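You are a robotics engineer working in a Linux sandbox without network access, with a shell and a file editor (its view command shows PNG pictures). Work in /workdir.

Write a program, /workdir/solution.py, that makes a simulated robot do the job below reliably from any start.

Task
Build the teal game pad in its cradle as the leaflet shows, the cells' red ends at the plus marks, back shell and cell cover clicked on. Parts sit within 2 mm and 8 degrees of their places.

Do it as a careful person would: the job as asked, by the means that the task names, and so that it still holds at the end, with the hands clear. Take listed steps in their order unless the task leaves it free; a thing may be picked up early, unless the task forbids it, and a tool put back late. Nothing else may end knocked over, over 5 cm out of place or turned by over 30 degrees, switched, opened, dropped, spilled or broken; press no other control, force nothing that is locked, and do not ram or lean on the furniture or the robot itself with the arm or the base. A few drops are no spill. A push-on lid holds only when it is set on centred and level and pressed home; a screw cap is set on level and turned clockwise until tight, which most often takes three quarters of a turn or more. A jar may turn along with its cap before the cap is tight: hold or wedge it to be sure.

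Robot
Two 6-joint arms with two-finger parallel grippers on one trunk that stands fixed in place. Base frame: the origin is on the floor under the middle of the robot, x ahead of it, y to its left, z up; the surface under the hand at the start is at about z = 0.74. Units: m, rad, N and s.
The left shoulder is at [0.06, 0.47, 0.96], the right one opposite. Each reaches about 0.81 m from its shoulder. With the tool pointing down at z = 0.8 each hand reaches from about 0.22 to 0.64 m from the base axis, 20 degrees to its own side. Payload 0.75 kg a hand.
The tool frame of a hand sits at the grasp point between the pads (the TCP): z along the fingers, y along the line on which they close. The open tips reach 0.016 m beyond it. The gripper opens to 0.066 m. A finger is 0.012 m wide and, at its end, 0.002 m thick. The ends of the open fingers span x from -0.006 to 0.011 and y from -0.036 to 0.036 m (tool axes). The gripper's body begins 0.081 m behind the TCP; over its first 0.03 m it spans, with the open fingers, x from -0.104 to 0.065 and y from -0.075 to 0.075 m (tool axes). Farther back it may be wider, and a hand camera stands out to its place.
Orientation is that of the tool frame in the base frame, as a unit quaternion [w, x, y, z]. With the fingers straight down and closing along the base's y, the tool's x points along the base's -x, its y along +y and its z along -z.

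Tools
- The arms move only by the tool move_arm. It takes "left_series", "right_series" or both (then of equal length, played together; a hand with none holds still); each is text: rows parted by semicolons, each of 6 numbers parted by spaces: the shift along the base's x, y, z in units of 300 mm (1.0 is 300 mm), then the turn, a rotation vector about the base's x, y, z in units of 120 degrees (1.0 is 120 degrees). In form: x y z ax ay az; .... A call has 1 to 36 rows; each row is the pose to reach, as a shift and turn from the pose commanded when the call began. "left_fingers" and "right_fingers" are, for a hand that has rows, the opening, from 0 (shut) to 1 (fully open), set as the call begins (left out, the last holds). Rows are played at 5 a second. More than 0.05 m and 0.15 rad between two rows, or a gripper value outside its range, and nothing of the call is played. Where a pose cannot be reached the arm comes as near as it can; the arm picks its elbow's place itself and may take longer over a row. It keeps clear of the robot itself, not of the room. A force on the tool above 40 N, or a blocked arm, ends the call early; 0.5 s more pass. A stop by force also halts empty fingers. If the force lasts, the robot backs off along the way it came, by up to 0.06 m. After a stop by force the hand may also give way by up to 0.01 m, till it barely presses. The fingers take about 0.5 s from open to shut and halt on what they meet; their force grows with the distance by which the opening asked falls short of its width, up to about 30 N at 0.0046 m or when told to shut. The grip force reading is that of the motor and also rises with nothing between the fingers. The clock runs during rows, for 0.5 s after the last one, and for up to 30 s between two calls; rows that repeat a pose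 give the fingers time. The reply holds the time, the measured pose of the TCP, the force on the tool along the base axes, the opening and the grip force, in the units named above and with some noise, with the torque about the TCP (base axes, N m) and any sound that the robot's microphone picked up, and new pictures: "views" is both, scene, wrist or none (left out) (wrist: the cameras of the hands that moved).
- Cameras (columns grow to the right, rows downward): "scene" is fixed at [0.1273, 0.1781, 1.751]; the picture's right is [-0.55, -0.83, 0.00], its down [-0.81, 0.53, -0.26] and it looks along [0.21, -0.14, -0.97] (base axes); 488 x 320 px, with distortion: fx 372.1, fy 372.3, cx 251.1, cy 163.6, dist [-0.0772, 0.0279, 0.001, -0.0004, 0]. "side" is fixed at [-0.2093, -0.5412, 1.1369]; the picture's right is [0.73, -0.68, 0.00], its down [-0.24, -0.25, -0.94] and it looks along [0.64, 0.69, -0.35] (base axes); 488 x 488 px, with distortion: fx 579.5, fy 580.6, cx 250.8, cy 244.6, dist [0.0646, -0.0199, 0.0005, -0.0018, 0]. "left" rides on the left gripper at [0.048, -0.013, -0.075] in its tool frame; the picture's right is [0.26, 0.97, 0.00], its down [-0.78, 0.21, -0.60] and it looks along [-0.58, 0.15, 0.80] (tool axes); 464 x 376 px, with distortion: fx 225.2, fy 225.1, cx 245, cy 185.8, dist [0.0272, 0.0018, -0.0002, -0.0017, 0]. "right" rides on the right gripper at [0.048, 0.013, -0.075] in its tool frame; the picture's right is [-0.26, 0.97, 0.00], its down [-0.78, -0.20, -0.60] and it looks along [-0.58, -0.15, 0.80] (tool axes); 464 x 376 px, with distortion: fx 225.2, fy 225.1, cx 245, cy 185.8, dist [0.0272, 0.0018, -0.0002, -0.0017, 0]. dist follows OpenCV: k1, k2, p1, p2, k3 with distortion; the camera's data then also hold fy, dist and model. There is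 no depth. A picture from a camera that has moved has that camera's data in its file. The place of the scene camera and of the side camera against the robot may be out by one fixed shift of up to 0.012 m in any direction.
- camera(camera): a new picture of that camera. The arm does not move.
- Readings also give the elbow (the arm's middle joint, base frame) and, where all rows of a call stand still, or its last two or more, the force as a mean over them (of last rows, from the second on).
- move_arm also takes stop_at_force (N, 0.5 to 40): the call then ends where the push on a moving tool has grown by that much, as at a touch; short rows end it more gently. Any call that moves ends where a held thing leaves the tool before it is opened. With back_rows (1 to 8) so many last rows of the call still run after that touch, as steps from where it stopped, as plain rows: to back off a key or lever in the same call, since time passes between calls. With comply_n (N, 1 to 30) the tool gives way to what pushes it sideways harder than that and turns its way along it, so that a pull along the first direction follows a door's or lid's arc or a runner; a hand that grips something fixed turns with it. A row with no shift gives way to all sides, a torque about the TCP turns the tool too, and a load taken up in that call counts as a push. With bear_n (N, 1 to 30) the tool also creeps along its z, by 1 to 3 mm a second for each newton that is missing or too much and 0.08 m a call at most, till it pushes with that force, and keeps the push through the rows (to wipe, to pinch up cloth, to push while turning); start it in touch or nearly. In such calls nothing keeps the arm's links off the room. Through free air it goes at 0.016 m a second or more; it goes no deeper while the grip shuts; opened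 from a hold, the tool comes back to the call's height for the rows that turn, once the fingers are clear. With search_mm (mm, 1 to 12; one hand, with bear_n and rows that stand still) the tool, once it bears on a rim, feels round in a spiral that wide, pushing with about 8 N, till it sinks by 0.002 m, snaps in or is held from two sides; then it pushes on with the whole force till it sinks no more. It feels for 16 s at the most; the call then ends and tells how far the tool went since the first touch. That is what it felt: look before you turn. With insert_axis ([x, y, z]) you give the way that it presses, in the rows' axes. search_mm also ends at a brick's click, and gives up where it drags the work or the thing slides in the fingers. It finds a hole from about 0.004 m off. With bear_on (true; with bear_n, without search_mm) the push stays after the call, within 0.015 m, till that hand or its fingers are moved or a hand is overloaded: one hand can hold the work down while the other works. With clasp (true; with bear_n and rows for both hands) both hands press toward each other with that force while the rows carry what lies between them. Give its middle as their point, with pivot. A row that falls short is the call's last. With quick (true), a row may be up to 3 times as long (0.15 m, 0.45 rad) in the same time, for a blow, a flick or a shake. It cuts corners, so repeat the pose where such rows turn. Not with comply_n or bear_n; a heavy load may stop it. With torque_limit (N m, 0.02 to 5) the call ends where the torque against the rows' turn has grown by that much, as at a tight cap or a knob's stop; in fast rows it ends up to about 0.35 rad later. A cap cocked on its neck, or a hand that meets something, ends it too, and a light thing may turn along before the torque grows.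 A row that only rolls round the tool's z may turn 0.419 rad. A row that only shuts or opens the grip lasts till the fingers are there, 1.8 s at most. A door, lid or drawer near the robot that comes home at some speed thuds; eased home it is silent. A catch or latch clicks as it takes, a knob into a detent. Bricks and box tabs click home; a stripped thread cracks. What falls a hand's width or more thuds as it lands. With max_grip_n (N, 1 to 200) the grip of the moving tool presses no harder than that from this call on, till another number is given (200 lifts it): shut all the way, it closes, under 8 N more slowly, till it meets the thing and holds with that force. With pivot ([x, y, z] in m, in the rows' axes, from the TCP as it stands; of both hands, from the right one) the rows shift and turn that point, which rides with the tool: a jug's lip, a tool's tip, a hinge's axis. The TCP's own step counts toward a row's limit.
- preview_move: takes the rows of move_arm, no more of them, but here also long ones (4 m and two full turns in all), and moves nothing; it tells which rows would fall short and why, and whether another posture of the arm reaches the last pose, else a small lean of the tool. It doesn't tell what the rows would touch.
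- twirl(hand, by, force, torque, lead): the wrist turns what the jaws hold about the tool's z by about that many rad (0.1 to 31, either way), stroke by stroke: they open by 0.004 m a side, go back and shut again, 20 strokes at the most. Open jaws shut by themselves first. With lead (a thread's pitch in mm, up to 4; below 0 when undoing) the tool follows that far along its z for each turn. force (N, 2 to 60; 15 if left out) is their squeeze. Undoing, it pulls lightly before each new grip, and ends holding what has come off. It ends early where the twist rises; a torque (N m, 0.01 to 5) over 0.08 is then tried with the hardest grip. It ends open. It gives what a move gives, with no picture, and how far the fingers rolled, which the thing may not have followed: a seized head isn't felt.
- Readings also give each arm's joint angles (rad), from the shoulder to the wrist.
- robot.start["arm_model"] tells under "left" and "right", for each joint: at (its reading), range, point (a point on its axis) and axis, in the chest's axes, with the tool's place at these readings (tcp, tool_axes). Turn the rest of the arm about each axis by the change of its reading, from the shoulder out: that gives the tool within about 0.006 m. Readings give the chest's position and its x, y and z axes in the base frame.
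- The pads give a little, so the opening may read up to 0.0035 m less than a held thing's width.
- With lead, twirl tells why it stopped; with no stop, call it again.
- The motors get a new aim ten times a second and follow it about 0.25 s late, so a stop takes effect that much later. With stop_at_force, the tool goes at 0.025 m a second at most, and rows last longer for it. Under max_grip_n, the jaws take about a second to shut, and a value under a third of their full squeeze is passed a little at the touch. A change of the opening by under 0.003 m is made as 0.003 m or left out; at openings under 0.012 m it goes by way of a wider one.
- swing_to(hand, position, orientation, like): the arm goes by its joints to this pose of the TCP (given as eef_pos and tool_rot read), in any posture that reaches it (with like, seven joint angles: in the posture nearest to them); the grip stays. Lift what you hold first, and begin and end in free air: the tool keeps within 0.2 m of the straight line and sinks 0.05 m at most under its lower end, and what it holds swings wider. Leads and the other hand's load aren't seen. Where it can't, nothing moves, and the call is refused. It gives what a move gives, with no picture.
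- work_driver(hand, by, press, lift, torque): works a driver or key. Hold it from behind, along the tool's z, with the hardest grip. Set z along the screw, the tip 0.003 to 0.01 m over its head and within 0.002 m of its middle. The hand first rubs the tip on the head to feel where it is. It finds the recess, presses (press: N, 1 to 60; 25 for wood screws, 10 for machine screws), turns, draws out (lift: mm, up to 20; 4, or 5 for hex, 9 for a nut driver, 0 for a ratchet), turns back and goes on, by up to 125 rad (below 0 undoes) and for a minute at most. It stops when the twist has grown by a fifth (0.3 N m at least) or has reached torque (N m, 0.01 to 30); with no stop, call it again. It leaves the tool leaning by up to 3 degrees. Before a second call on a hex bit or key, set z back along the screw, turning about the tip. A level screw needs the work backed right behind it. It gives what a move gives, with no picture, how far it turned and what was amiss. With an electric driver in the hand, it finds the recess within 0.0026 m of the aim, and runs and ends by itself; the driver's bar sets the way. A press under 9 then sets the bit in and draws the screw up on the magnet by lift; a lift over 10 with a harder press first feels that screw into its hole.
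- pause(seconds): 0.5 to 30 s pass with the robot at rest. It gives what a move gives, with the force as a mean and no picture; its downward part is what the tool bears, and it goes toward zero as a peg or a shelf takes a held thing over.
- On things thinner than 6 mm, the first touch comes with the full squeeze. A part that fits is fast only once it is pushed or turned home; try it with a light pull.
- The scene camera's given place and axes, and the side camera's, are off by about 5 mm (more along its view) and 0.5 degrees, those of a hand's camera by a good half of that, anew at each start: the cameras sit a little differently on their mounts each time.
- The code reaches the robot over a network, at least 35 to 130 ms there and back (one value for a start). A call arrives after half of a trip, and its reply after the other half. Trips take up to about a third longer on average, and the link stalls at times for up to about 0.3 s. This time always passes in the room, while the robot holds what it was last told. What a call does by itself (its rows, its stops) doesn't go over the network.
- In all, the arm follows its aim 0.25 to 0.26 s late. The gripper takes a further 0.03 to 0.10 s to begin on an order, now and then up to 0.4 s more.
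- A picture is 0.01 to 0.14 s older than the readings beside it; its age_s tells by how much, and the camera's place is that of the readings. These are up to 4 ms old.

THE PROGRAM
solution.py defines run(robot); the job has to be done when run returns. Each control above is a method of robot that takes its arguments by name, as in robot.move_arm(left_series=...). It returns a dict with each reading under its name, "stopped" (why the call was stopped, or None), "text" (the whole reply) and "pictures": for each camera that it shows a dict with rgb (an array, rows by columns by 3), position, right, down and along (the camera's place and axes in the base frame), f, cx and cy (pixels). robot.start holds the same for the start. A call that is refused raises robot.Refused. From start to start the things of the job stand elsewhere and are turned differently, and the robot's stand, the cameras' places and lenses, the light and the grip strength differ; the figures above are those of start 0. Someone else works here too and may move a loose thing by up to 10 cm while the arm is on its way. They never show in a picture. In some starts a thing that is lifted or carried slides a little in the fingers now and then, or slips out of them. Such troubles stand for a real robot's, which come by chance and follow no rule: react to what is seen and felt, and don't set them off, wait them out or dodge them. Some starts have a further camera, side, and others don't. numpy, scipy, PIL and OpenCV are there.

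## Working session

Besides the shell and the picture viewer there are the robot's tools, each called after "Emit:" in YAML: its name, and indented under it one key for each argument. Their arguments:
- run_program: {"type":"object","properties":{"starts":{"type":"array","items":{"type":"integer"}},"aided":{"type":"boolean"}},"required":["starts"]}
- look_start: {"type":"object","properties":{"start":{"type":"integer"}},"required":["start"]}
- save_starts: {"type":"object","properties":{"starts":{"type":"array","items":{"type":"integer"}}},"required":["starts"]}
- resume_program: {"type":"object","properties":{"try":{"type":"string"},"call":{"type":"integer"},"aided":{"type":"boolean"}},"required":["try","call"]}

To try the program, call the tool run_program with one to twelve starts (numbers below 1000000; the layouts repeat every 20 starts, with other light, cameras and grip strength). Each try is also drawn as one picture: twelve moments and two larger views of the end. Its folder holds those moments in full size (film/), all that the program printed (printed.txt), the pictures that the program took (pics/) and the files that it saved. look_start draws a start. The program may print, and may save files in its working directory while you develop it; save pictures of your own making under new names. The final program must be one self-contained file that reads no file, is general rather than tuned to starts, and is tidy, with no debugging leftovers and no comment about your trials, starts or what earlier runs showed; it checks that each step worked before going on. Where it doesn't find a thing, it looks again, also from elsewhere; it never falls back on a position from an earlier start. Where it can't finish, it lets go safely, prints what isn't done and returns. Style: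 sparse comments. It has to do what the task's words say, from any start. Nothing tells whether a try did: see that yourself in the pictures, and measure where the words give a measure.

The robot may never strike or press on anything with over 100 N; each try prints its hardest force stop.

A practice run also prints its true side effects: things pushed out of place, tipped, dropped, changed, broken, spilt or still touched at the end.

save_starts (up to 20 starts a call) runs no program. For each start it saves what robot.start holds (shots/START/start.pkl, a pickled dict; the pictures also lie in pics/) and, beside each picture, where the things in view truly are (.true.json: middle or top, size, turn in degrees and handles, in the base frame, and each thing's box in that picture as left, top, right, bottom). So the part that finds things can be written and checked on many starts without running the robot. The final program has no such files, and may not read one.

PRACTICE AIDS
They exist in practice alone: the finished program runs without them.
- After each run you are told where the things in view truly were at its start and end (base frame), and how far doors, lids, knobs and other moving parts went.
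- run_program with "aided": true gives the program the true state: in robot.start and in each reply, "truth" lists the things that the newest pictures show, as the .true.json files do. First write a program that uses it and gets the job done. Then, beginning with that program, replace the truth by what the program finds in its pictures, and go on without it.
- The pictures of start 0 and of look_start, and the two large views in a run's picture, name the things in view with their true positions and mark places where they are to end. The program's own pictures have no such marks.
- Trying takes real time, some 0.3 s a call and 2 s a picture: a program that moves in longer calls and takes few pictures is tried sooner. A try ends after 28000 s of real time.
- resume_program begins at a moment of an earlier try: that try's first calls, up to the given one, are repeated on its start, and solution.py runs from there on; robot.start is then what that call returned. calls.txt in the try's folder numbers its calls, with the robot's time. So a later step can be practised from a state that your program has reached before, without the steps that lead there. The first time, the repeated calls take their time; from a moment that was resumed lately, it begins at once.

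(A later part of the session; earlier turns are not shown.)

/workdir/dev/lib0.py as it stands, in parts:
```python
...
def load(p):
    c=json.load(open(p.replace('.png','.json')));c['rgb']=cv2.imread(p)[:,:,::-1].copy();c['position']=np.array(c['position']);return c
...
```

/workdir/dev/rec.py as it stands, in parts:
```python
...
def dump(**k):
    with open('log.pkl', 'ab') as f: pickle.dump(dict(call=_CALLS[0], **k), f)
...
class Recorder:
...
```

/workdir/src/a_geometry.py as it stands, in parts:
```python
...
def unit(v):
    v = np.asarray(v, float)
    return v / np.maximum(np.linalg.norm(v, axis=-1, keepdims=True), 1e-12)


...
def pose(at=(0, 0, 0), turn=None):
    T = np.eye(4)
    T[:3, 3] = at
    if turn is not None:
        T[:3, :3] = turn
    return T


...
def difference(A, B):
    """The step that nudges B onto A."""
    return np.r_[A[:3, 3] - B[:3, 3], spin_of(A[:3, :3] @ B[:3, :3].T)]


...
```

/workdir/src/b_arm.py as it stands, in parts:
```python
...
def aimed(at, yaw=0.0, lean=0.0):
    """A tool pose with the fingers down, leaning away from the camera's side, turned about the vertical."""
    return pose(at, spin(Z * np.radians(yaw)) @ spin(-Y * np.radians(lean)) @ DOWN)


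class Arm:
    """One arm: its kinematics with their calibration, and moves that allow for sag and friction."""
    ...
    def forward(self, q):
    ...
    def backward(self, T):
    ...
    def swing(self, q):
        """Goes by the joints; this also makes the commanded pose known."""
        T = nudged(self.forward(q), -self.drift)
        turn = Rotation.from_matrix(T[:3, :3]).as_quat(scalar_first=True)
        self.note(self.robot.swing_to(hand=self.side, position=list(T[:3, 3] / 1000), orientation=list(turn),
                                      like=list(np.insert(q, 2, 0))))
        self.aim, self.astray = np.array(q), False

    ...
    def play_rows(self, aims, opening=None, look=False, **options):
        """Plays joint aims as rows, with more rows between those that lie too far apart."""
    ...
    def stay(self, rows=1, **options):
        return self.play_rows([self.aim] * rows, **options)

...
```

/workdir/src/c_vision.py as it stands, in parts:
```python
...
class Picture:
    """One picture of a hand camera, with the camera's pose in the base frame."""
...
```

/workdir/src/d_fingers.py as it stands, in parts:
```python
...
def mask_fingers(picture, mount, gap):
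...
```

```bash
cd /workdir && cat runs/010_start28/trace.txt | cut -c1-170 | head -150
```

```text
[9] shell left 0.68 0.61 583
[10] shell left 0.69 0.7 452
[12] shell left 0.74 0.77 532
[13] shell left 0.73 0.67 433
[14] shell left 0.74 0.75 413
[15] shell left 0.75 0.73 442
[20] stopped None ['row 11 (row 11: the arm is stretched; short by 0.009 m and 0.017 rad)']
[25] shell right 0.72 0.71 436
[26] shell right 0.77 0.71 415
[28] shell right 0.77 0.79 575
[29] shell right 0.75 0.71 587
[30] shell right 0.75 0.78 579
[31] shell right 0.77 0.79 550
[32] calib [432.33 -60.66 753.94] -89.14 [array([ -3.65,  -1.37, -15.  ,  36.77, -28.57,   1.09]), array([ -4.26, -10.37,  15.79, -14.71, -33.92, -10.89])]
[32] back 0.8 [555.06 -60.66 741.5 ] -95.0
[32] STEP pink key right 2.19 11.99
[33]   see 0.72 71 [ 2.98 -6.17 -0.23 -0.02 -0.02 -0.  ]
[34]   see 0.79 78 [-0.36 -0.16  0.07  0.01  0.   -0.  ]
[35]   see 0.76 79 [ 0.03 -0.02 -0.42  0.02 -0.13  0.  ]
[35]   miss [ 1.03 -1.9   1.59  0.26 -0.    0.16]
[36]   miss [ 0.91 -0.33 -0.98  0.16  0.26  0.18]
[37]   gap 13.9 10.9 18.6
[38]   held 0.6 49 [ 0.17 -0.16 -0.17 -0.03  0.11 -0.01]
[39]   held 0.65 49 [0.05 0.01 0.   0.01 0.02 0.  ]
[39]   base 0.74 354 [ 0.86  2.71 -0.19 -0.02  0.03 -0.16]
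[39]   ERR [ 2.12 -2.26 28.58  0.32  0.02  0.08] [1.2 1.2 2. ]
[40]   held 0.63 49 [-0.02 -0.03 -0.11  0.01  0.11  0.  ]
[40]   base 0.74 344 [ 0.47 -0.06 -0.04  0.01 -0.01  0.03]
[40]   ERR [-1.45  2.93 15.11  0.37  0.44 -0.2 ] [1.3 2.5 1.1]
[41]   held 0.65 49 [-0.02  0.01 -0.06  0.02  0.02  0.  ]
[41]   base 0.73 360 [-0.31  0.03  0.    0.   -0.02 -0.02]
[41]   ERR [ 0.32 -1.94  7.59 -0.37 -0.03  0.13] [ 1.2 -0.2  0.8]
[42]   held 0.66 49 [-0.   -0.01 -0.02  0.03  0.    0.01]
[42]   base 0.73 356 [-0.01  0.05  0.04  0.   -0.01  0.02]
[42]   ERR [-0.52  0.89  8.01  0.07 -0.06 -0.09] [-6.2 -6.4  0.5]
[43]   held 0.69 48 [-0.02 -0.09  0.1   0.   -0.15  0.  ]
[43]   base 0.73 356 [-0.34 -0.41  0.07 -0.01 -0.05  0.17]
[43]   ERR [ 0.59 -0.41  5.26 -0.3  -0.32 -0.28] [ 3.   2.5 -0.9]
[44]   held 0.57 44 [ 0.11 -0.04 -0.    0.02  0.01  0.  ]
[44]   base 0.7 353 [-0.11 -0.25 -0.01 -0.02 -0.05 -0.17]
[44]   ERR [ 0.67  0.1   0.89 -0.18  0.14 -0.1 ] [-0.9 -1.4  4.1]
[44] PUSH pink key 0 [0.67 0.1  0.89]
[46] DONE pink key 0.69 [-0.13  0.2   1.13  0.63  0.71 -0.1 ]
[46] STEP orange key right 3.03 12.13
[47]   see 0.58 73 [ 0.2  -6.3  -0.45  0.03 -0.   -0.  ]
[48]   see 0.54 79 [ 0.11 -0.18 -0.63 -0.03 -0.03  0.  ]
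[49]   see 0.59 80 [ 0.   -0.06 -0.28 -0.01 -0.12 -0.  ]
[49]   miss [ 0.32 -0.2   0.32  0.17  0.07 -0.12]
[50]   gap 13.9 10.9 19.9
[51]   held 0.62 51 [ 0.11 -0.19  0.17 -0.03 -0.15 -0.01]
[52]   held 0.71 50 [ 0.05 -0.04  0.02 -0.01  0.05 -0.  ]
[52]   base 0.64 373 [ 2.61 -2.29  0.02  0.28 -0.04  0.24]
[52]   ERR [-2.96 -4.39 25.3  -0.01 -0.47  0.11] [-1.8 -1.9  1.6]
[53]   held 0.73 50 [ 0.07 -0.03 -0.07 -0.02  0.14 -0.  ]
[53]   base 0.57 324 [-0.02 -0.42  0.09  0.1  -0.04  0.  ]
[53]   ERR [-0.47  1.17 14.13  0.01  0.   -0.12] [1.  1.9 0.9]
[54]   held 0.71 51 [-0.17  0.01 -0.08 -0.03  0.05 -0.01]
[54]   base 0.55 320 [-0.37 -0.05  0.02  0.03 -0.08  0.01]
[54]   ERR [ 0.15  0.08  6.98 -0.04 -0.2  -0.11] [-2.1 -3.1  0.8]
[55]   held 0.64 44 [ 0.17  0.05 -0.   -0.01  0.04 -0.  ]
[55]   base 0.58 312 [ 0.34 -0.08 -0.03  0.04 -0.04 -0.  ]
[55]   ERR [-0.26  0.43  0.19  0.15 -0.09  0.12] [1.2 2.8 7.8]
[55] PUSH orange key 0 [-0.26  0.43  0.19]
[57] DONE orange key 0.68 [ 0.01  0.49  0.31  0.53 -0.84  0.13]
[57] STEP purple key right 0.99 6.48
[58]   see 0.48 68 [ 2.17 -7.03 -0.54  0.01 -0.03  0.  ]
[59]   see 0.58 80 [-0.32  0.02 -0.42 -0.   -0.12 -0.  ]
[60]   see 0.44 89 [-0.04 -0.02 -0.19 -0.02 -0.1   0.  ]
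[60]   miss [ 0.96 -1.37  1.01 -0.11  0.05  0.33]
[61]   miss [-1.07 -0.28 -1.43  0.22 -0.15 -0.14]
[63]   gap 9.5 10.9 19.2
[64]   held 0.58 45 [-0.86 -0.02 -0.13 -0.04  0.44 -0.  ]
[65]   held 0.63 44 [-0.05 -0.05 -0.01 -0.03 -0.01 -0.  ]
[65]   base 0.66 358 [-2.96  1.8  -0.02 -0.04  0.07 -0.26]
[65]   ERR [ 1.56  0.59 27.1   0.09  0.28  0.43] [1.8 0.8 2. ]
[66]   held 0.59 42 [-0.06 -0.12  0.   -0.04 -0.08 -0.  ]
[66]   base 0.68 331 [-0.01  0.08 -0.28  0.01  0.07  0.02]
[66]   ERR [ 0.78  0.72 16.05  0.22 -0.11  0.04] [-4.5 -5.5  1.8]
[67]   held 0.54 44 [ 0.09  0.1   0.12 -0.02 -0.02 -0.  ]
[67]   base 0.66 307 [ 0.1  -0.21  0.22  0.01  0.02 -0.05]
[67]   ERR [-3.24  2.32  9.44  0.66  0.62 -0.04] [-0.1 -0.9  2. ]
[68]   held 0.46 47 [ 0.21 -0.08  0.02 -0.01 -0.03 -0.  ]
[68]   base 0.65 308 [-0.33 -0.6   0.27 -0.11 -0.   -0.02]
[68]   ERR [ 1.18 -0.46  4.26 -0.32  0.05  0.01] [2.  2.8 2.4]
[69]   held 0.38 48 [ 0.17 -0.06  0.02 -0.   -0.04 -0.  ]
[69]   base 0.62 318 [ 0.07  0.36 -0.03 -0.02  0.03  0.01]
[69]   ERR [ 0.7   0.12  8.92 -0.18 -0.55  0.09] [ 1.8  1.5 -1.1]
[70]   held 0.25 23 [-0.35  0.1  -0.16  0.04  0.17  0.  ]
[70]   base 0.62 303 [-0.21 -0.22  0.11 -0.05 -0.04 -0.13]
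[70]   ERR [ 0.56 -0.48 -1.85 -0.15  0.1   0.09] [ 0.  -0.2  3.5]
[70] PUSH purple key 0 [ 0.56 -0.48 -1.85]
[72] DONE purple key 0.55 [ 0.53  0.06 -1.09 -0.31  0.96  0.08]
[72] STEP white key right 0.97 6.12
[73]   see 0.8 69 [ 1.91 -8.33 -0.21 -0.01 -0.03  0.  ]
[74]   see 0.69 86 [-0.14  0.11 -0.52  0.01 -0.04 -0.  ]
[75]   see 0.75 93 [-0.03 -0.17  0.05  0.01  0.07 -0.  ]
[75]   miss [-1.73 -0.71 -0.89 -0.11 -0.03 -0.19]
[76]   miss [ 0.79 -0.21 -0.72 -0.03  0.    0.01]
[77]   gap 9.5 10.9 19.8
[78]   held 0.5 38 [ 0.09 -0.08 -0.01 -0.03  0.32 -0.  ]
[79]   held 0.63 41 [ 0.07 -0.05  0.03 -0.03  0.12 -0.  ]
[79]   base 0.72 446 [ 2.71 -1.39 -0.09  0.12 -0.12  0.09]
[79]   ERR [-1.26 -2.4  27.95  0.32 -0.   -0.1 ] [1.  1.4 1.7]
[80]   held 0.61 42 [-0.01 -0.01 -0.07  0.01  0.14  0.  ]
[80]   base 0.66 426 [-0.19 -0.19  0.04  0.06  0.05  0.01]
[80]   ERR [-0.81  2.3  15.41  0.1  -0.03  0.31] [-1.9 -2.   0. ]
[81]   held 0.73 42 [ 0.02 -0.01 -0.   -0.    0.12 -0.  ]
[81]   base 0.66 366 [-0.04 -0.09 -0.07 -0.04 -0.05  0.03]
[81]   ERR [ 0.2  -0.33  5.63  0.07  0.15  0.07] [3.5 2.2 4.1]
[82]   held 0.58 37 [ 0.03  0.   -0.03  0.02  0.04  0.  ]
[82]   base 0.64 352 [ 0.2   0.53 -0.03  0.   -0.03 -0.09]
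[82]   ERR [-0.23  0.12  0.69  0.35 -0.1   0.11] [-4.3 -7.   1.1]
[82] PUSH white key 0 [-0.23  0.12  0.69]
[84] DONE white key 0.68 [ 0.28 -0.29  0.74  0.36  0.01  0.11]
[84] STEP menu key right 0.94 0.45
[85]   see 0.78 119 [ 1.92 -5.96 -0.67  0.08 -0.18  0.67]
[86]   see 0.75 112 [ 0.18 -0.16 -1.03 -0.03 -0.23 -0.35]
[87]   see 0.67 114 [-0.17  0.07 -0.77 -0.07 -0.12 -0.64]
[87]   miss [-1.95  0.66 -1.19 -0.23 -0.79  0.81]
[88]   miss [ 1.6  -1.42  0.67  0.4   0.42  0.33]
[90]   gap 6.1 7.35 30.6
[91]   held 0.46 35 [-0.18 -0.03 -0.05  0.   -0.03  0.  ]
[92]   held 0.52 36 [-0.08  0.02 -0.05  0.02 -0.1  -0.02]
[92]   base 0.7 321 [-2.29 -2.92  0.27 -0.01 -0.19  0.01]
[92]   ERR [-3.99  1.33 27.25 -0.35  0.2   0.06] [1.  0.9 0.8]
[93]   held 0.63 30 [ 0.02 -0.09 -0.04  0.   -0.04 -0.03]
[93]   base 0.66 572 [-0.4  -0.09 -0.2   0.02 -0.2  -0.07]
[93]   ERR [ 1.25  1.5  11.45 -0.51 -0.3  -0.12] [1.7 1.8 0.9]
[94]   held 0.57 20 [-0.06 -0.01 -0.02  0.01 -0.05 -0.02]
[94]   base 0.64 561 [-0.17 -0.27  0.02 -0.04 -0.11 -0.02]
[94]   ERR [0.15 0.51 4.58 0.08 0.14 0.15] [ 3.8  4.1 -0.6]
[95]   held 0.61 20 [ 0.02  0.18 -0.    0.03 -0.07  0.01]
[95]   base 0.66 532 [ 0.91  1.07  0.53  0.03 -0.02 -0.04]
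[95]   ERR [-0.6  -0.08  1.22  0.48  0.26  0.2 ] [-4.  -5.2  2. ]
[95] PUSH menu key 0 [-0.6  -0.08  1.22]
[97] DONE menu key 0.74 [-0.26  0.25  0.18 -0.82  0.25  0.61]
[97] STEP menu key right 1.85 6.46
[98]   see 0.72 77 [ 8.15 -6.32 -0.6  -0.17  0.12  0.59]
[99]   see 0.68 105 [-0.27 -0.44 -0.5  -0.18 -0.14  0.8 ]
[100]   see 0.62 117 [-0.31 -0.01 -0.48  0.16 -0.17 -0.87]
[100]   miss [ 0.84 -1.1  -0.28  0.11  0.23  0.91]
[101]   gap 9.0 7.35 20.1
[102]   held 0.61 58 [ 0.65 -0.07  0.3  -0.01  0.06 -0.03]
[104]   held 0.61 60 [ 0.1  -0.04  0.02 -0.02  0.13 -0.  ]
[104]   base 0.62 562 [-2.21  4.2   1.15 -0.24  0.2  -0.1 ]
[104]   ERR [ 9.67 -5.03 10.04 -1.23 -1.42  2.17] [1.5 1.  2.3]
[105]   held 0.52 48 [-0.04  0.03 -0.01 -0.01  0.15  0.01]
[105]   base 0.58 550 [ 0.5   1.31  2.75 -0.14  0.13  0.1 ]
[105]   ERR [ 1.97 -1.03  6.36  0.07  0.2  -0.09] [-4.  -5.3  2.1]
[106]   held 0.59 35 [-0.06 -0.13 -0.03 -0.02 -0.04  0.  ]
```

View /workdir/runs/010_start28/film.png

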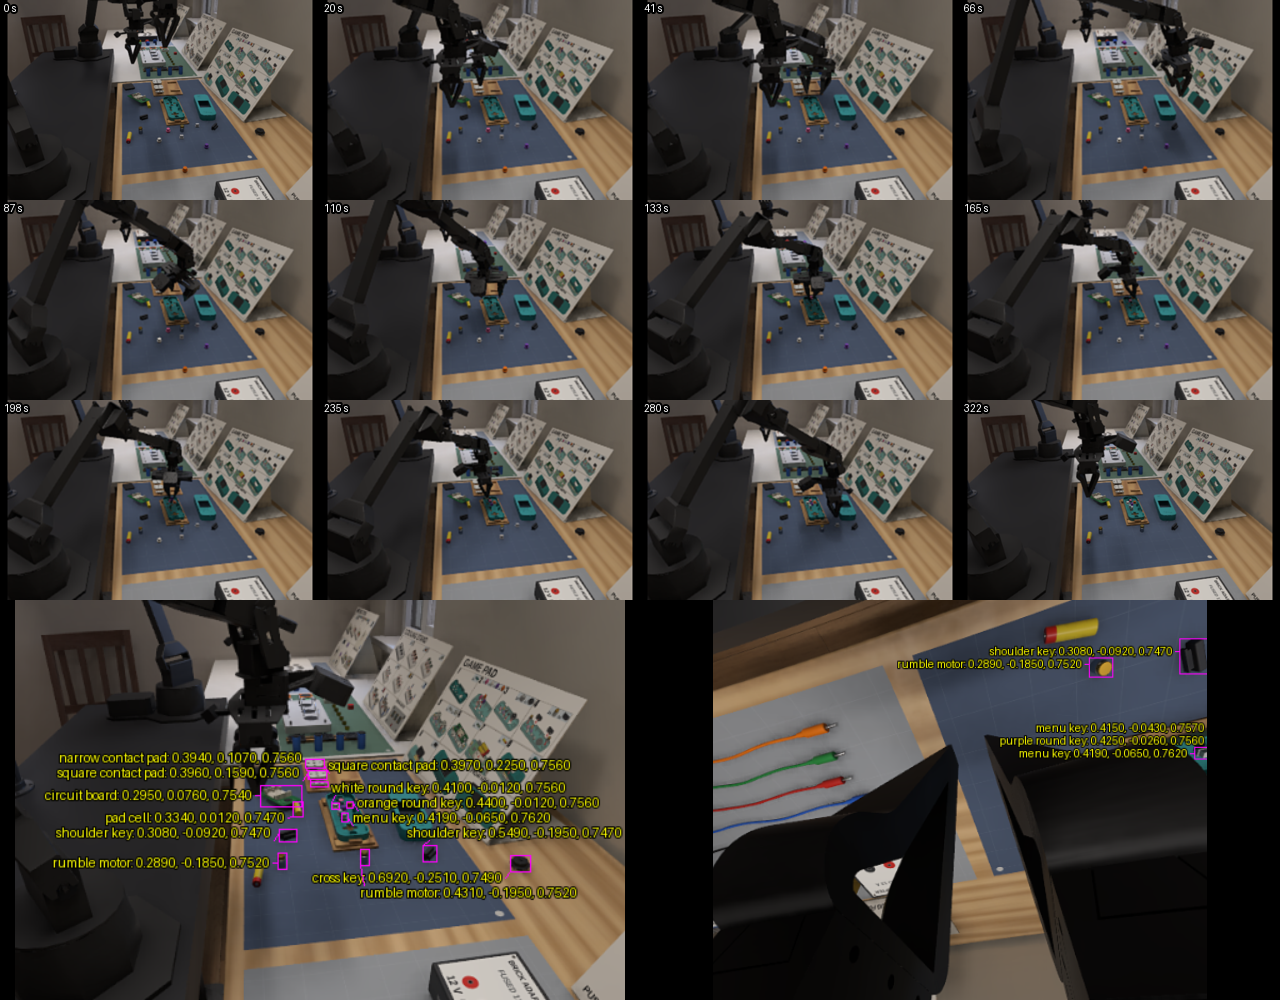

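```bash
cd /workdir && cat > dev/logs.py <<'E'
exec(open('/workdir/dev/eng.py').read())
def readlog(run):
    out=[]
    with open(f'/workdir/runs/{run}/log.pkl','rb') as f:
        while True:
            try: out.append(pickle.load(f))
            except EOFError: break
    return out
def dummy_arm(side):
    a=Arm.__new__(Arm);a.side=side;a.sign=-1 if side=='left' else 1;a.shoulder=np.array([60.0, -470.0 * a.sign, 960.0]);a.errors=np.zeros(6)
    along = unit([-0.577, -0.1528 * a.sign, 0.8024]);right = unit(np.cross(along, Z))
    a.nominal_mount = pose((48.2, 12.7 * a.sign, -74.7), np.c_[right, np.cross(along, right), along]);a.mount=a.nominal_mount
    return a
def logpic(run,call,side,L=None,mount=None,camera=None,gap=None):
    c=[l for l in L if l['what']=='call' and l['call']==call][0]
    s=dict(c['reply']['pictures'][side]);s['rgb']=cv2.imread(f'/workdir/runs/{run}/pics/{call:03d}_{side}.png')[:,:,::-1].copy()
    p=Picture(s);p.gap=1000*c['reply'][side+'_finger_gap']
    if camera is not None: p.pose=camera
    if mount is not None: mask_fingers(p,mount,p.gap)
    return p
E
cat > dev/t22.py <<'E'
exec(open('/workdir/dev/logs.py').read())
L=readlog('010_start28');prev={}
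for l in L:
    if l['what']=='follow' and 32<l['call']<84:
        a=dummy_arm(l['side']);p=prev.get(l['side'])
        if p is not None:
            want=l['path'][-1]
            print(l['call'],len(l['path']),'dq want',(want-p['q'])*1000,'err',(l['q']-want)*1000,'cart',difference(a.forward(l['q']),a.forward(want))[:3],'drift',l['drift'][:3])
        prev[l['side']]=l
E
python3 dev/t22.py | sed 's/  */ /g'
```

```text
34 4 dq want [-12.44 39.91 6.31 -2.97 -52.98 -22.21] err [ 0.59 1.18 -6.16 -2.36 11.38 3.85] cart [-0.14 -0.02 1.07] drift [-1.93 -2.76 -2.25]
35 3 dq want [ -0.46 24.64 8.94 5.8 -39.58 -9.94] err [-0.29 0.63 -5.91 2.55 0.08 -3.93] cart [1.66 1.55 0.93] drift [-2.03 -2.78 -1.49]
36 3 dq want [ 0.69 -1.05 8.19 -3.19 -4.2 4.22] err [-0.01 1.36 1.52 -0.7 -8.15 -3.24] cart [ 0.75 0.18 -1.18] drift [-0.87 -1.69 -0.84]
38 4 dq want [ 0.5 -54.62 -1.62 -9.58 59.7 16.89] err [ 0.63 4.93 -9.52 0.47 6.36 -2.31] cart [0.98 1.26 0.07] drift [-0.35 -1.57 -1.67]
39 19 dq want [ 230.01 320.48 -672.18 -18.48 56.09 1618.52] err [ 3.95 -5.84 10.21 -4.83 -8.54 5.86] cart [-1.33 0.51 0.33] drift [ 0.34 -0.68 -1.62]
40 4 dq want [ -1.9 40.14 -28.21 5.04 -7.6 -3.34] err [ -2.15 4.65 -11.75 -1.16 -2.12 0.89] cart [3.18 1.34 0.89] drift [-0.6 -0.32 -1.39]
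41 6 dq want [ 2.01 8.47 8.71 0.47 -6.8 -2.62] err [ 1.06 -3.1 5.96 4.33 1.88 -2.25] cart [-2.1 -0.25 0.09] drift [ 1.63 0.61 -0.76]
42 4 dq want [-0.32 2.18 -3.98 -5.06 -3.34 3.33] err [ 0.46 2.89 -7.86 -3.05 4.05 3.49] cart [0.79 0.59 0.53] drift [ 0.16 0.44 -0.7 ]
43 3 dq want [-0.21 -3.23 8.46 2.59 -4.77 -3.5 ] err [-0.36 2.19 2.5 0.91 0.26 1.43] cart [-0.74 -0.92 -2.04] drift [ 0.71 0.85 -0.33]
44 7 dq want [ -0.12 8.44 8.06 2.77 -23.07 -9.62] err [-2.22 -7.59 7.24 2.6 -0.12 1.61] cart [ 0.23 -1.04 2.34] drift [ 0.19 0.2 -1.76]
46 7 dq want [ -0.24 -48.47 -6.58 -4.44 50.66 10.98] err [ 0.34 1.53 -8.6 -1.86 11.53 -2.59] cart [-0.08 -0.05 1.45] drift [ 0.19 0.2 -1.76]
47 23 dq want [ -611.87 -493.09 969.46 -141.94 -118.67 -2309.62] err [ -7.27 -13.16 13.49 -1.71 -4.47 -6.35] cart [-1.74 -3.34 2.14] drift [ 0.19 0.2 -1.76]
48 4 dq want [ -8.75 62.03 -2.77 -1.35 -55.2 -8.11] err [ 1.8 1.2 -7.49 -2.59 11.46 5.68] cart [0.6 0.37 1.27] drift [-1.03 -2.13 -0.26]
49 3 dq want [ -1.93 29.3 8.4 1.91 -43.34 -5.44] err [-0.81 -0.96 1.37 2.79 -3.67 -0.36] cart [ 0.29 0.22 -0.03] drift [-0.6 -1.87 0.63]
51 4 dq want [ 0.51 -59.43 -0.05 -1.3 61.05 2.74] err [-0.23 0.88 -1.99 0.3 0.75 -1.54] cart [0.52 0.09 0.05] drift [-0.4 -1.72 0.61]
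52 30 dq want [ 714.66 494.53 -1010.68 -195.64 184.9 -2177.26] err [ 3.94 1.4 5.73 -1.97 -4.56 -0.93] cart [-2.11 0.54 -2.44] drift [-0.04 -1.65 0.64]
53 4 dq want [-11.16 13.35 13.24 3.65 -34.54 -4.33] err [-2.38 1.96 -4.96 3.09 2.1 -1.8 ] cart [ 1.06 -0.05 0.23] drift [-1.52 -1.28 -1.07]
54 5 dq want [ 0.99 5.99 11.47 -1.37 -17.26 2.44] err [ 0.59 1.96 -2.22 -1.64 2.78 2.64] cart [-0.14 -0.16 -0.49] drift [-0.78 -1.32 -0.9 ]
55 9 dq want [ -0.45 11.56 7.1 -0.03 -21.96 1.38] err [ 0.21 -1.54 -2.41 -2.11 2.69 -1.67] cart [0.54 0.24 1.64] drift [-0.88 -1.43 -1.24]
57 7 dq want [ 0.11 -46.72 -12.18 5.37 54.4 -12.36] err [-0.8 -0.3 -4.76 1.69 1.87 2.72] cart [0.75 0.68 1.56] drift [-0.88 -1.43 -1.24]
58 27 dq want [-539.78 -276.32 544.2 182.49 -22.82 2182.87] err [ 0.94 -1.73 -0.14 -0.33 2.59 1.35] cart [-0.31 0.28 0.9 ] drift [-0.88 -1.43 -1.24]
59 4 dq want [-16.07 40.85 10.36 -1.39 -52.49 -15.64] err [-1.23 1.67 -5.17 -4.4 3.85 2.2 ] cart [ 1.27 -0.95 0.45] drift [-1.1 -1.23 -0.61]
60 3 dq want [ 1.9 22.2 10.5 3.5 -35. -0.99] err [ 4.03 -0.26 -2.69 -2.82 0.55 -0.22] cart [0.38 1.62 0.71] drift [-0.21 -1.9 -0.3 ]
61 2 dq want [-3.61 -0.44 4.76 1.8 -3.38 1.26] err [-1. 0.91 3.87 4.43 -2.2 -0.79] cart [-1.23 -0.15 -1.29] drift [ 0.06 -0.77 0.2 ]
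62 2 dq want [ 1. -0.91 -3.87 -4.43 2.2 0.79] err [ -0.59 1.59 -12.34 -0.42 11.63 1.66] cart [2.02 0.43 2.22] drift [-0.8 -0.87 -0.71]
64 4 dq want [ 0.86 -49.65 -4.77 -4.25 48.56 3.34] err [ 0.99 1.47 -1.89 1.01 -4.33 0.54] cart [ 0.97 1.06 -0.36] drift [ 0.61 -0.57 0.85]
65 28 dq want [ 471.79 201.29 -437.31 53.73 55.28 2626.04] err [ 1.8 -7.17 17.85 3.97 -13.82 -3.23] cart [-2.23 -0. -0.99] drift [1.29 0.18 0.6 ]
66 4 dq want [ 3.92 28.12 -9.1 -3.11 -14.83 12.02] err [-1.29 -4.28 2.12 -1.75 0.83 -1.67] cart [ 0.73 -0.74 1.77] drift [-0.27 0.18 -0.09]
67 6 dq want [ 0.28 15.84 -0.61 4.95 -13.98 -1.52] err [ 0.69 -2.87 -1.1 -0.3 -12.02 1.74] cart [1.94 2.61 2.11] drift [ 0.24 -0.35 1.15]
68 8 dq want [-1.33 1.32 3.02 1.21 11.54 -1.91] err [-3.01 0.57 9.66 4.74 -5.91 -4.99] cart [-0.58 -2. -2.99] drift [1.6 1.48 2.63]
69 7 dq want [ 2.79 -3.39 -4.95 -5.75 5. 5.43] err [ 0.48 4.45 -14.75 -4.41 19.33 1.22] cart [ 0.26 -0.35 1.5 ] drift [1.19 0.08 0.53]
70 11 dq want [ -0.6 11.45 15.75 5.52 -36.31 -2.84] err [-0.93 -2.96 6.92 2.41 -3.31 -1.35] cart [-0.54 -0.8 -0.25] drift [ 1.37 -0.16 1.58]
72 7 dq want [ -2. -47.83 -8.73 -0.15 59.52 1.44] err [ 1.09 0.07 5.31 -3.99 -3.21 -0.33] cart [-0.57 -0.85 -1.61] drift [ 1.37 -0.16 1.58]
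73 25 dq want [ -176.06 -455.28 878.77 -46.4 -236.66 -2603.15] err [ -0.69 -3.82 12.85 -3.58 -12.55 2.59] cart [-1.17 -2.01 -1.33] drift [ 1.37 -0.16 1.58]
74 4 dq want [-19.04 46.86 9.04 0.45 -52.68 -20.29] err [ 3.18 -0.39 0.3 -0.3 0.79 6.5 ] cart [-0.85 0.75 0.11] drift [ 0.55 -1.57 0.65]
75 3 dq want [ -2.6 32.9 1.88 0.12 -36.18 -5.83] err [ 2.11 -1.55 6.81 -1.1 -3.73 6.08] cart [-1.86 -0.68 -0.66] drift [-0.05 -1.05 0.72]
76 3 dq want [-2.95 1.65 -7.16 2.27 4.9 -7.84] err [ 0.77 3.54 -3. -0.64 -0.6 1.04] cart [ 0.45 0.58 -0.81] drift [-1.35 -1.52 0.26]
78 4 dq want [ -2.69 -64.85 -4.92 2.82 68.57 -4.72] err [ 0.54 -0.64 0.92 0.79 -4.4 1.52] cart [ 0.29 0.61 -0.04] drift [-1.04 -1.12 -0.3 ]
79 27 dq want [ 293.11 488.56 -988.12 -89.27 338.2 -2202.04] err [ 0.73 -6.38 13.31 -3.75 -12.21 3.04] cart [-0.05 -0.45 -0.13] drift [-0.83 -0.69 -0.34]
80 4 dq want [ -6.64 27.16 -4.99 4.84 -19.49 -8.44] err [ -3.14 5.36 -15.92 2.67 10.61 -10.57] cart [2.05 0.52 1.47] drift [-0.87 -1.01 -0.43]
81 6 dq want [ 1.9 5.04 17.88 0.6 -21.78 8.77] err [-0.29 -0.7 8.48 1.13 -9.46 -1.76] cart [-0.41 -0.4 -1.99] drift [ 0.57 -0.64 0.6 ]
82 8 dq want [-0.01 16.51 -7.71 -0.87 -5.84 2.02] err [ 2.67 -1.67 -3.72 -6.57 3.75 4.33] cart [0.22 0.8 2.07] drift [ 0.28 -0.92 -0.8 ]
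```

```bash
cd /workdir && cat dev/e3.py dev/e4.py | head -90; python3 - <<'E'
import pickle
f=open('/workdir/runs/010_start28/log.pkl','rb')
for i in range(120):
    l=pickle.load(f)
    if l['what']=='call' and l['call'] in (42,): print(l)
E
```

```text
def run(robot):
    import time
    t0=time.time()
    s=startno();c=np.array(SHELL[s%20]);rng=np.random.default_rng(s)
    arms={k:Arm(robot,k) for k in ('left','right')}
    home={'left':[0.28,0.33,1.0],'right':[0.28,-0.33,1.0]}
    for k in arms: jgo(arms[k],home[k],R0)
    log=[]
    def rec(A,tag):
        r=A.last;log.append(dict(tag=tag,side=A.side,cmd=(A.p,A.R),r={k:v for k,v in r.items() if k!='text'}))
    for k,A in arms.items():
        poses=[]
        while len(poses)<14:
            p=np.r_[c+rng.uniform(-1,1,2)*[0.03,0.05],rng.uniform(0.80,0.84)]
            R=tool(rng.uniform(-180,180),rng.uniform(-28,25),rng.uniform(-8,8))
            q=ik(k,p,R)
            if ok(q) and abs(q[4])<1.0: poses.append((q[6],p,R))
        poses.sort(key=lambda a:a[0])
        jgo(A,poses[0][1]+[-0.04,0,0.1],poses[0][2])
        for i,(_,p,R) in enumerate(poses):
            jgo(A,p,R,views='wrist',fingers=[1,0.6,0.3,0.15,0][i%5]);rec(A,'view')
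            if i%4==0 and s==10:
                log.append(dict(tag='side',side=k,cmd=(A.p,A.R),r=robot.camera(camera='side')))
        jgo(A,p+[-0.04,0,0.1],R)
        jgo(A,home[k],R0)
    pickle.dump(log,open('log.pkl','wb'))
    print('real',t0,time.time()-t0)
def run(robot):
    import time
    t0=time.time()
    s=startno();rng=np.random.default_rng(s)
    arms={k:Arm(robot,k) for k in ('left','right')}
    home={'left':[0.28,0.33,0.98],'right':[0.28,-0.33,0.98]}
    log=[]
    def rec(A,tag,**kw):
        r=A.last;log.append(dict(tag=tag,side=A.side,cmd=(A.p,A.R),r={k:v for k,v in r.items() if k not in('text','truth')},**kw))
    for k,A in arms.items():
        A.last=robot.swing_to(hand=k,position=home[k],orientation=m2q(R0),like=list(ik(k,home[k],R0)));A.p=np.array(home[k]);A.R=R0;rec(A,'swing')
    print(A.last['text'][:700])
    def settle(A,p,R,**kw):
        jgo(A,p+[0,0,0.035],R,hold=1);rec(A,'move')
        jgo(A,p+[0,0,0.004],R,hold=1,**kw)
    if s in (6,11,0):
        T={}
        for t in robot.start['truth']: T.setdefault(t['name'],t['centre'])
        extra={6:{'back':[.484,-.04,.755],'cover':[.262,.195,.744]},11:{'back':[.535,-.004,.755]},0:{'cover':[.3035,.3807,.744]}}[s]
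        T.update(extra)
        names={6:['white round key','cross key','menu key','shoulder key','rumble motor','back','cover','pad cell','circuit board'],11:['orange round key','cross key','menu key','shoulder key','rumble motor','square contact pad','narrow contact pad','circuit board'],0:['cover','shoulder key','square contact pad','narrow contact pad','circuit board','pad cell','menu key']}[s]
        for nm in names:
            P=np.array(T[nm]);k='left' if P[1]>0 else 'right';A=arms[k];poses=[]
            big=nm in('back','circuit board')
            for yaw in np.arange(0,360,45)+rng.uniform(0,45):
                for lean in ([28,15,0,-15] if len(poses)%3!=1 else [-15,0,15]):
                    R=tool(yaw,lean);d=R@np.array([-0.36,0.1*(1 if k=='left' else -1),0.93])
                    for dist in np.arange(0.1,0.2,0.005):
                        p=P-d*dist-R@np.array([0.048,-0.013*(1 if k=='left' else -1),-0.075])
                        if p[2]>(0.81 if big else 0.79): break
                    q=ik(k,p,R);q2=ik(k,p+[0,0,0.04],R)
                    hous=p+R@np.array([-0.104,0,-0.09])
                    if ok(q) and ok(q2) and abs(q[4])<1.2 and hous[0]<0.70 and p[0]>0.2: poses.append((q[6],p,R));break
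            poses.sort(key=lambda a:a[0]*np.sign(-ik(k,A.p,A.R)[6]+1e-6))
            if not poses: continue
            if ok(ik(k,A.p+[0,0,.06],A.R)): jgo(A,A.p+[0,0,.06],A.R);rec(A,'move')
            o=arms['left' if k=='right' else 'right']
            if np.linalg.norm(o.p-home[o.side])>0.01:
                jgo(o,o.p+[-0.02,0,.06],o.R);jgo(o,home[o.side],R0);rec(o,'move')
            for _,p,R in poses:
                settle(A,p,R,views='wrist');rec(A,'view',name=nm,P=P)
    else:
        c=np.array(SHELL[s%20]);A=arms['left']
        for yaw,lean in ((-40,10),(100,-15)):
            p=np.r_[c+[0,0.03],0.80];R=tool(yaw,lean)
            jgo(A,p+[-0.02,0,.06],R);q0=ik('left',p,R)
            for i in range(24):
                d=rng.uniform(-1,1,3)*[.0015,.0015,0] if i%8>2 else np.zeros(3)
                q=ik('left',p+d,R);qu=ik('left',p+d+[0,0,.012],R)
                back=np.array([0.012,-0.06,0,0.03,0.02,0.02,0.02])
                if i<8: seq=[q+back]*3+[q+back*f for f in (.8,.6,.4,.2,0,0,0)]
                elif i<16: seq=[q+back]*3+[q+back*f for f in (.5,0,0)]
                else: seq=[q+back*f for f in (1,1,-.8,-.8,.6,.6,-.45,-.45,.3,.3,-.2,.1,-.1,0,0)]
                P=[fk('left',x) for x in seq]
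                rows=';'.join(' '.join('%.7f'%x for x in np.r_[(a-A.p)/0.3,Rot.from_matrix(b@A.R.T).as_rotvec()/np.radians(120)]) for a,b in P)
                if i==0: jgo(A,p,R)
                rows=';'.join(' '.join('%.7f'%x for x in np.r_[(a-A.p)/0.3,Rot.from_matrix(b@A.R.T).as_rotvec()/np.radians(120)]) for a,b in P)
                A.last=robot.move_arm(left_series=rows,views='wrist',quick=True);A.p,A.R=P[-1];rec(A,'view',d=d,i=i)
    pickle.dump(log,open('log.pkl','wb'))
    print('real',time.time()-t0)
{'call': 42, 'what': 'call', 'name': 'move_arm', 'args': {'views': 'wrist', 'right_series': '0.0112025 0.0048294 0.0114291 0.0023138 -0.0051667 -0.0019066;0.0157903 0.0062300 0.0143572 0.0034169 -0.0068413 -0.0025868;0.0185193 0.0055043 0.0142760 0.0034765 -0.0076101 -0.0032623;0.0212438 0.0047786 0.0141948 0.0035355 -0.0083789 -0.0039365;0.0212438 0.0047786 0.0141948 0.0035355 -0.0083789 -0.0039365'}, 'reply': {'stopped': None, 'clock': 137.2, 'left_eef_pos': [0.2652, 0.3446, 0.9563], 'left_tool_rot': [-0.006, 0.009, 1.0, 0.024], 'left_force': [0.5, -0.1, -0.3], 'left_ft_torque': [-0.01, 0.0, -0.04], 'left_finger_gap': 0.0659, 'left_grasp_force': 0.1, 'left_joint angles': [0.578, -0.3, 0.0, 2.241, -0.037, 1.237, 0.571], 'left_elbow': [0.0329, 0.4869, 1.264], 'right_eef_pos': [0.4271, -0.0046, 0.7773], 'right_tool_rot': [-0.078, 0.703, 0.705, 0.056], 'right_force': [-6.2, -6.4, 0.5], 'right_ft_torque': [0.1, -0.05, -0.04], 'right_finger_gap': 0.0139, 'right_grasp_force': 19.2, 'right_joint angles': [0.853, 0.998, 0.0, 0.909, 0.166, 1.115, 2.356], 'right_elbow': [0.2469, -0.2558, 1.0731], "right joints allow a turn about the tool's z of": [0.698, -5.411], 'chest position': [0.0, 0.0001, 0.9601], 'chest axes': [[1.0, 0.0, 0.0], [0.0, 1.0, 0.0], [0.0, 0.0, 1.0]], 'truth':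 [{'name': 'orange round key', 'centre': [0.396, -0.388, 0.747], 'size': [0.015, 0.015, 0.015], 'yaw': 86.0, 'tilt': 0, 'foot_top_z': [0.74, 0.755]}, {'name': 'purple round key', 'centre': [0.486, -0.298, 0.747], 'size': [0.015, 0.015, 0.015], 'yaw': 156.0, 'tilt': 0, 'foot_top_z': [0.74, 0.755]}, {'name': 'white round key', 'centre': [0.345, -0.244, 0.747], 'size': [0.015, 0.015, 0.015], 'yaw': -99.0, 'tilt': 0, 'foot_top_z': [0.74, 0.755]}, {'name': 'pink round key', 'centre': [0.426, 0.003, 0.764], 'size': [0.015, 0.015, 0.015], 'yaw': 145.0, 'tilt': 1, 'foot_top_z': [0.756, 0.771]}, {'name': 'cross key', 'centre': [0.692, -0.251, 0.749], 'size': [0.034, 0.034, 0.019], 'yaw': -116.0, 'tilt': 0, 'foot_top_z': [0.74, 0.759]}, {'name': 'menu key', 'centre': [0.49, -0.177, 0.747], 'size': [0.014, 0.01, 0.014], 'yaw': 172.0, 'tilt': 0, 'foot_top_z': [0.74, 0.754]}, {'name': 'menu key', 'centre': [0.42, -0.237, 0.747], 'size': [0.014, 0.01, 0.014], 'yaw': -9.0, 'tilt': 0, 'foot_top_z': [0.74, 0.754]}, {'name': 'shoulder key', 'centre': [0.549, -0.195, 0.747], 'size': [0.032, 0.013, 0.015], 'yaw': 45.0, 'tilt': 0, 'foot_top_z': [0.74, 0.755]}, {'name': 'rumble motor', 'centre': [0.289, -0.185, 0.752], 'size': [0.014, 0.014, 0.024], 'yaw': 114.0, 'tilt': 0, 'foot_top_z': [0.74, 0.764]}, {'name': 'shoulder key', 'centre': [0.308, -0.092, 0.747], 'size': [0.032, 0.013, 0.015], 'yaw': 21.0, 'tilt': 0, 'foot_top_z': [0.74, 0.755]}, {'name': 'rumble motor', 'centre': [0.431, -0.195, 0.752], 'size': [0.014, 0.014, 0.024], 'yaw': 60.0, 'tilt': 0, 'foot_top_z': [0.74, 0.764]}, {'name': 'square contact pad', 'centre': [0.397, 0.225, 0.756], 'size': [0.042, 0.042, 0.004], 'yaw': -91.0, 'tilt': 0, 'foot_top_z': [0.754, 0.758]}, {'name': 'square contact pad', 'centre': [0.396, 0.159, 0.756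], 'size': [0.042, 0.042, 0.004], 'yaw': -91.0, 'tilt': 0, 'foot_top_z': [0.754, 0.758]}, {'name': 'narrow contact pad', 'centre': [0.394, 0.107, 0.756], 'size': [0.038, 0.015, 0.004], 'yaw': -1.0, 'tilt': 0, 'foot_top_z': [0.754, 0.758]}, {'name': 'circuit board', 'centre': [0.295, 0.076, 0.754], 'size': [0.126, 0.048, 0.013], 'yaw': 118.0, 'tilt': 7, 'foot_top_z': [0.74, 0.768]}, {'name': 'pad cell', 'centre': [0.334, 0.012, 0.747], 'size': [0.05, 0.014, 0.014], 'yaw': 93.0, 'tilt': 0, 'foot_top_z': [0.74, 0.754]}], 'pictures': {'right': {'position': array([0.4419, 0.0276, 0.8592]), 'right': array([ 0.9659, -0.247 , -0.077 ]), 'down': array([-0.1883, -0.8751,  0.4458]), 'along': array([-0.1775, -0.4161, -0.8918]), 'f': 225.2, 'cx': 245.0, 'cy': 185.8, 'fy': 225.1, 'dist': array([ 0.0272,  0.0018, -0.0002, -0.0017,  0.    ]), 'model': 'radial', 'age_s': 0.021}}}}
```

```bash
cd /workdir && cat build.sh && cat > dev/x2.py <<'E'


def run(robot):
    s=int(os.getcwd().split('start')[-1].split('_')[0]);robot=Recorder(robot)
    a=Arm(robot,'right');q0=a.backward(aimed((430,-110,870),0,5));a.swing(q0)
    d=np.array([1,1.5,1,1,-1,1])*1e-3
    def note(tag): dump(what='x',tag=tag,q=a.q,aim=a.aim,force=a.force,torque=a.reply.get('right_ft_torque'),clock=a.reply['clock'],seen=a.picture is not None)
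    def cam():
        r=dict(a.reply);c=robot.camera(camera='right');r.update(c);a.note(r)
    if s==0:
        for rep in range(2):
            a.play_rows([q0-50*d]*3);a.play_rows([q0-k*d for k in (40,30,20,10,0,0)],look=True);note('arrive')
            for i in range(10): a.stay(1,look=True);note('stay1')
            for i in range(4): a.stay(10,look=True);note('stay10')
            for i in range(5): a.note(robot.pause(seconds=2));cam();note('pause')
        a.play_rows([q0-50*d]*3);a.play_rows([q0-k*d for k in (40,30,20,10,0,0)],look=True);note('arrive')
        for i in range(8): a.note(robot.pause(seconds=1));cam();note('pause')
        for i in range(6): a.stay(1,look=True);note('stay1')
    if s==1:
        a.play_rows([q0-50*d]*3);a.play_rows([q0-k*d for k in (40,30,20,10,0,0)],look=True);note('arrive')
        for i in range(40): a.play_rows([q0+(i+1)*d],look=True);note('ramp')
        for i in range(30): a.play_rows([q0+(40-2*i)*d],look=True);note('back')
    if s==2:
        for i in range(24):
            a.play_rows([q0-k*d for k in (50,50,50,35,20,10,0,0)],look=True);note('rep')
        for i in range(16):
            time.sleep(8);a.play_rows([q0-k*d for k in (50,50,50,35,20,10,0,0)],look=True);note('slow')
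        for i in range(20):
            a.play_rows([q0-k*d for k in (50,50,50,35,20,10,0,0,0,0,0,0,0,0,0,0,0,0,0,0,0)],look=True);note('long')
    if s==3:
        for i in range(20):
            a.swing(q0-50*d);a.swing(q0);cam();note('swing')
        for i in range(20):
            a.play_rows([q0-k*d for k in (50,50,50,35,20,10,0,0)],look=True,stop_at_force=30);note('saf')
        for i in range(20):
            a.play_rows([q0-k*d for k in (50,50,50,35,20,10,0,0)],look=True,quick=True);note('quick')
E
./build.sh dev/x2.py
```

```text
#!/bin/bash
cd /workdir; cat src/*.py dev/rec.py "$@" > solution.py; python -c "import ast;ast.parse(open('solution.py').read())"
```

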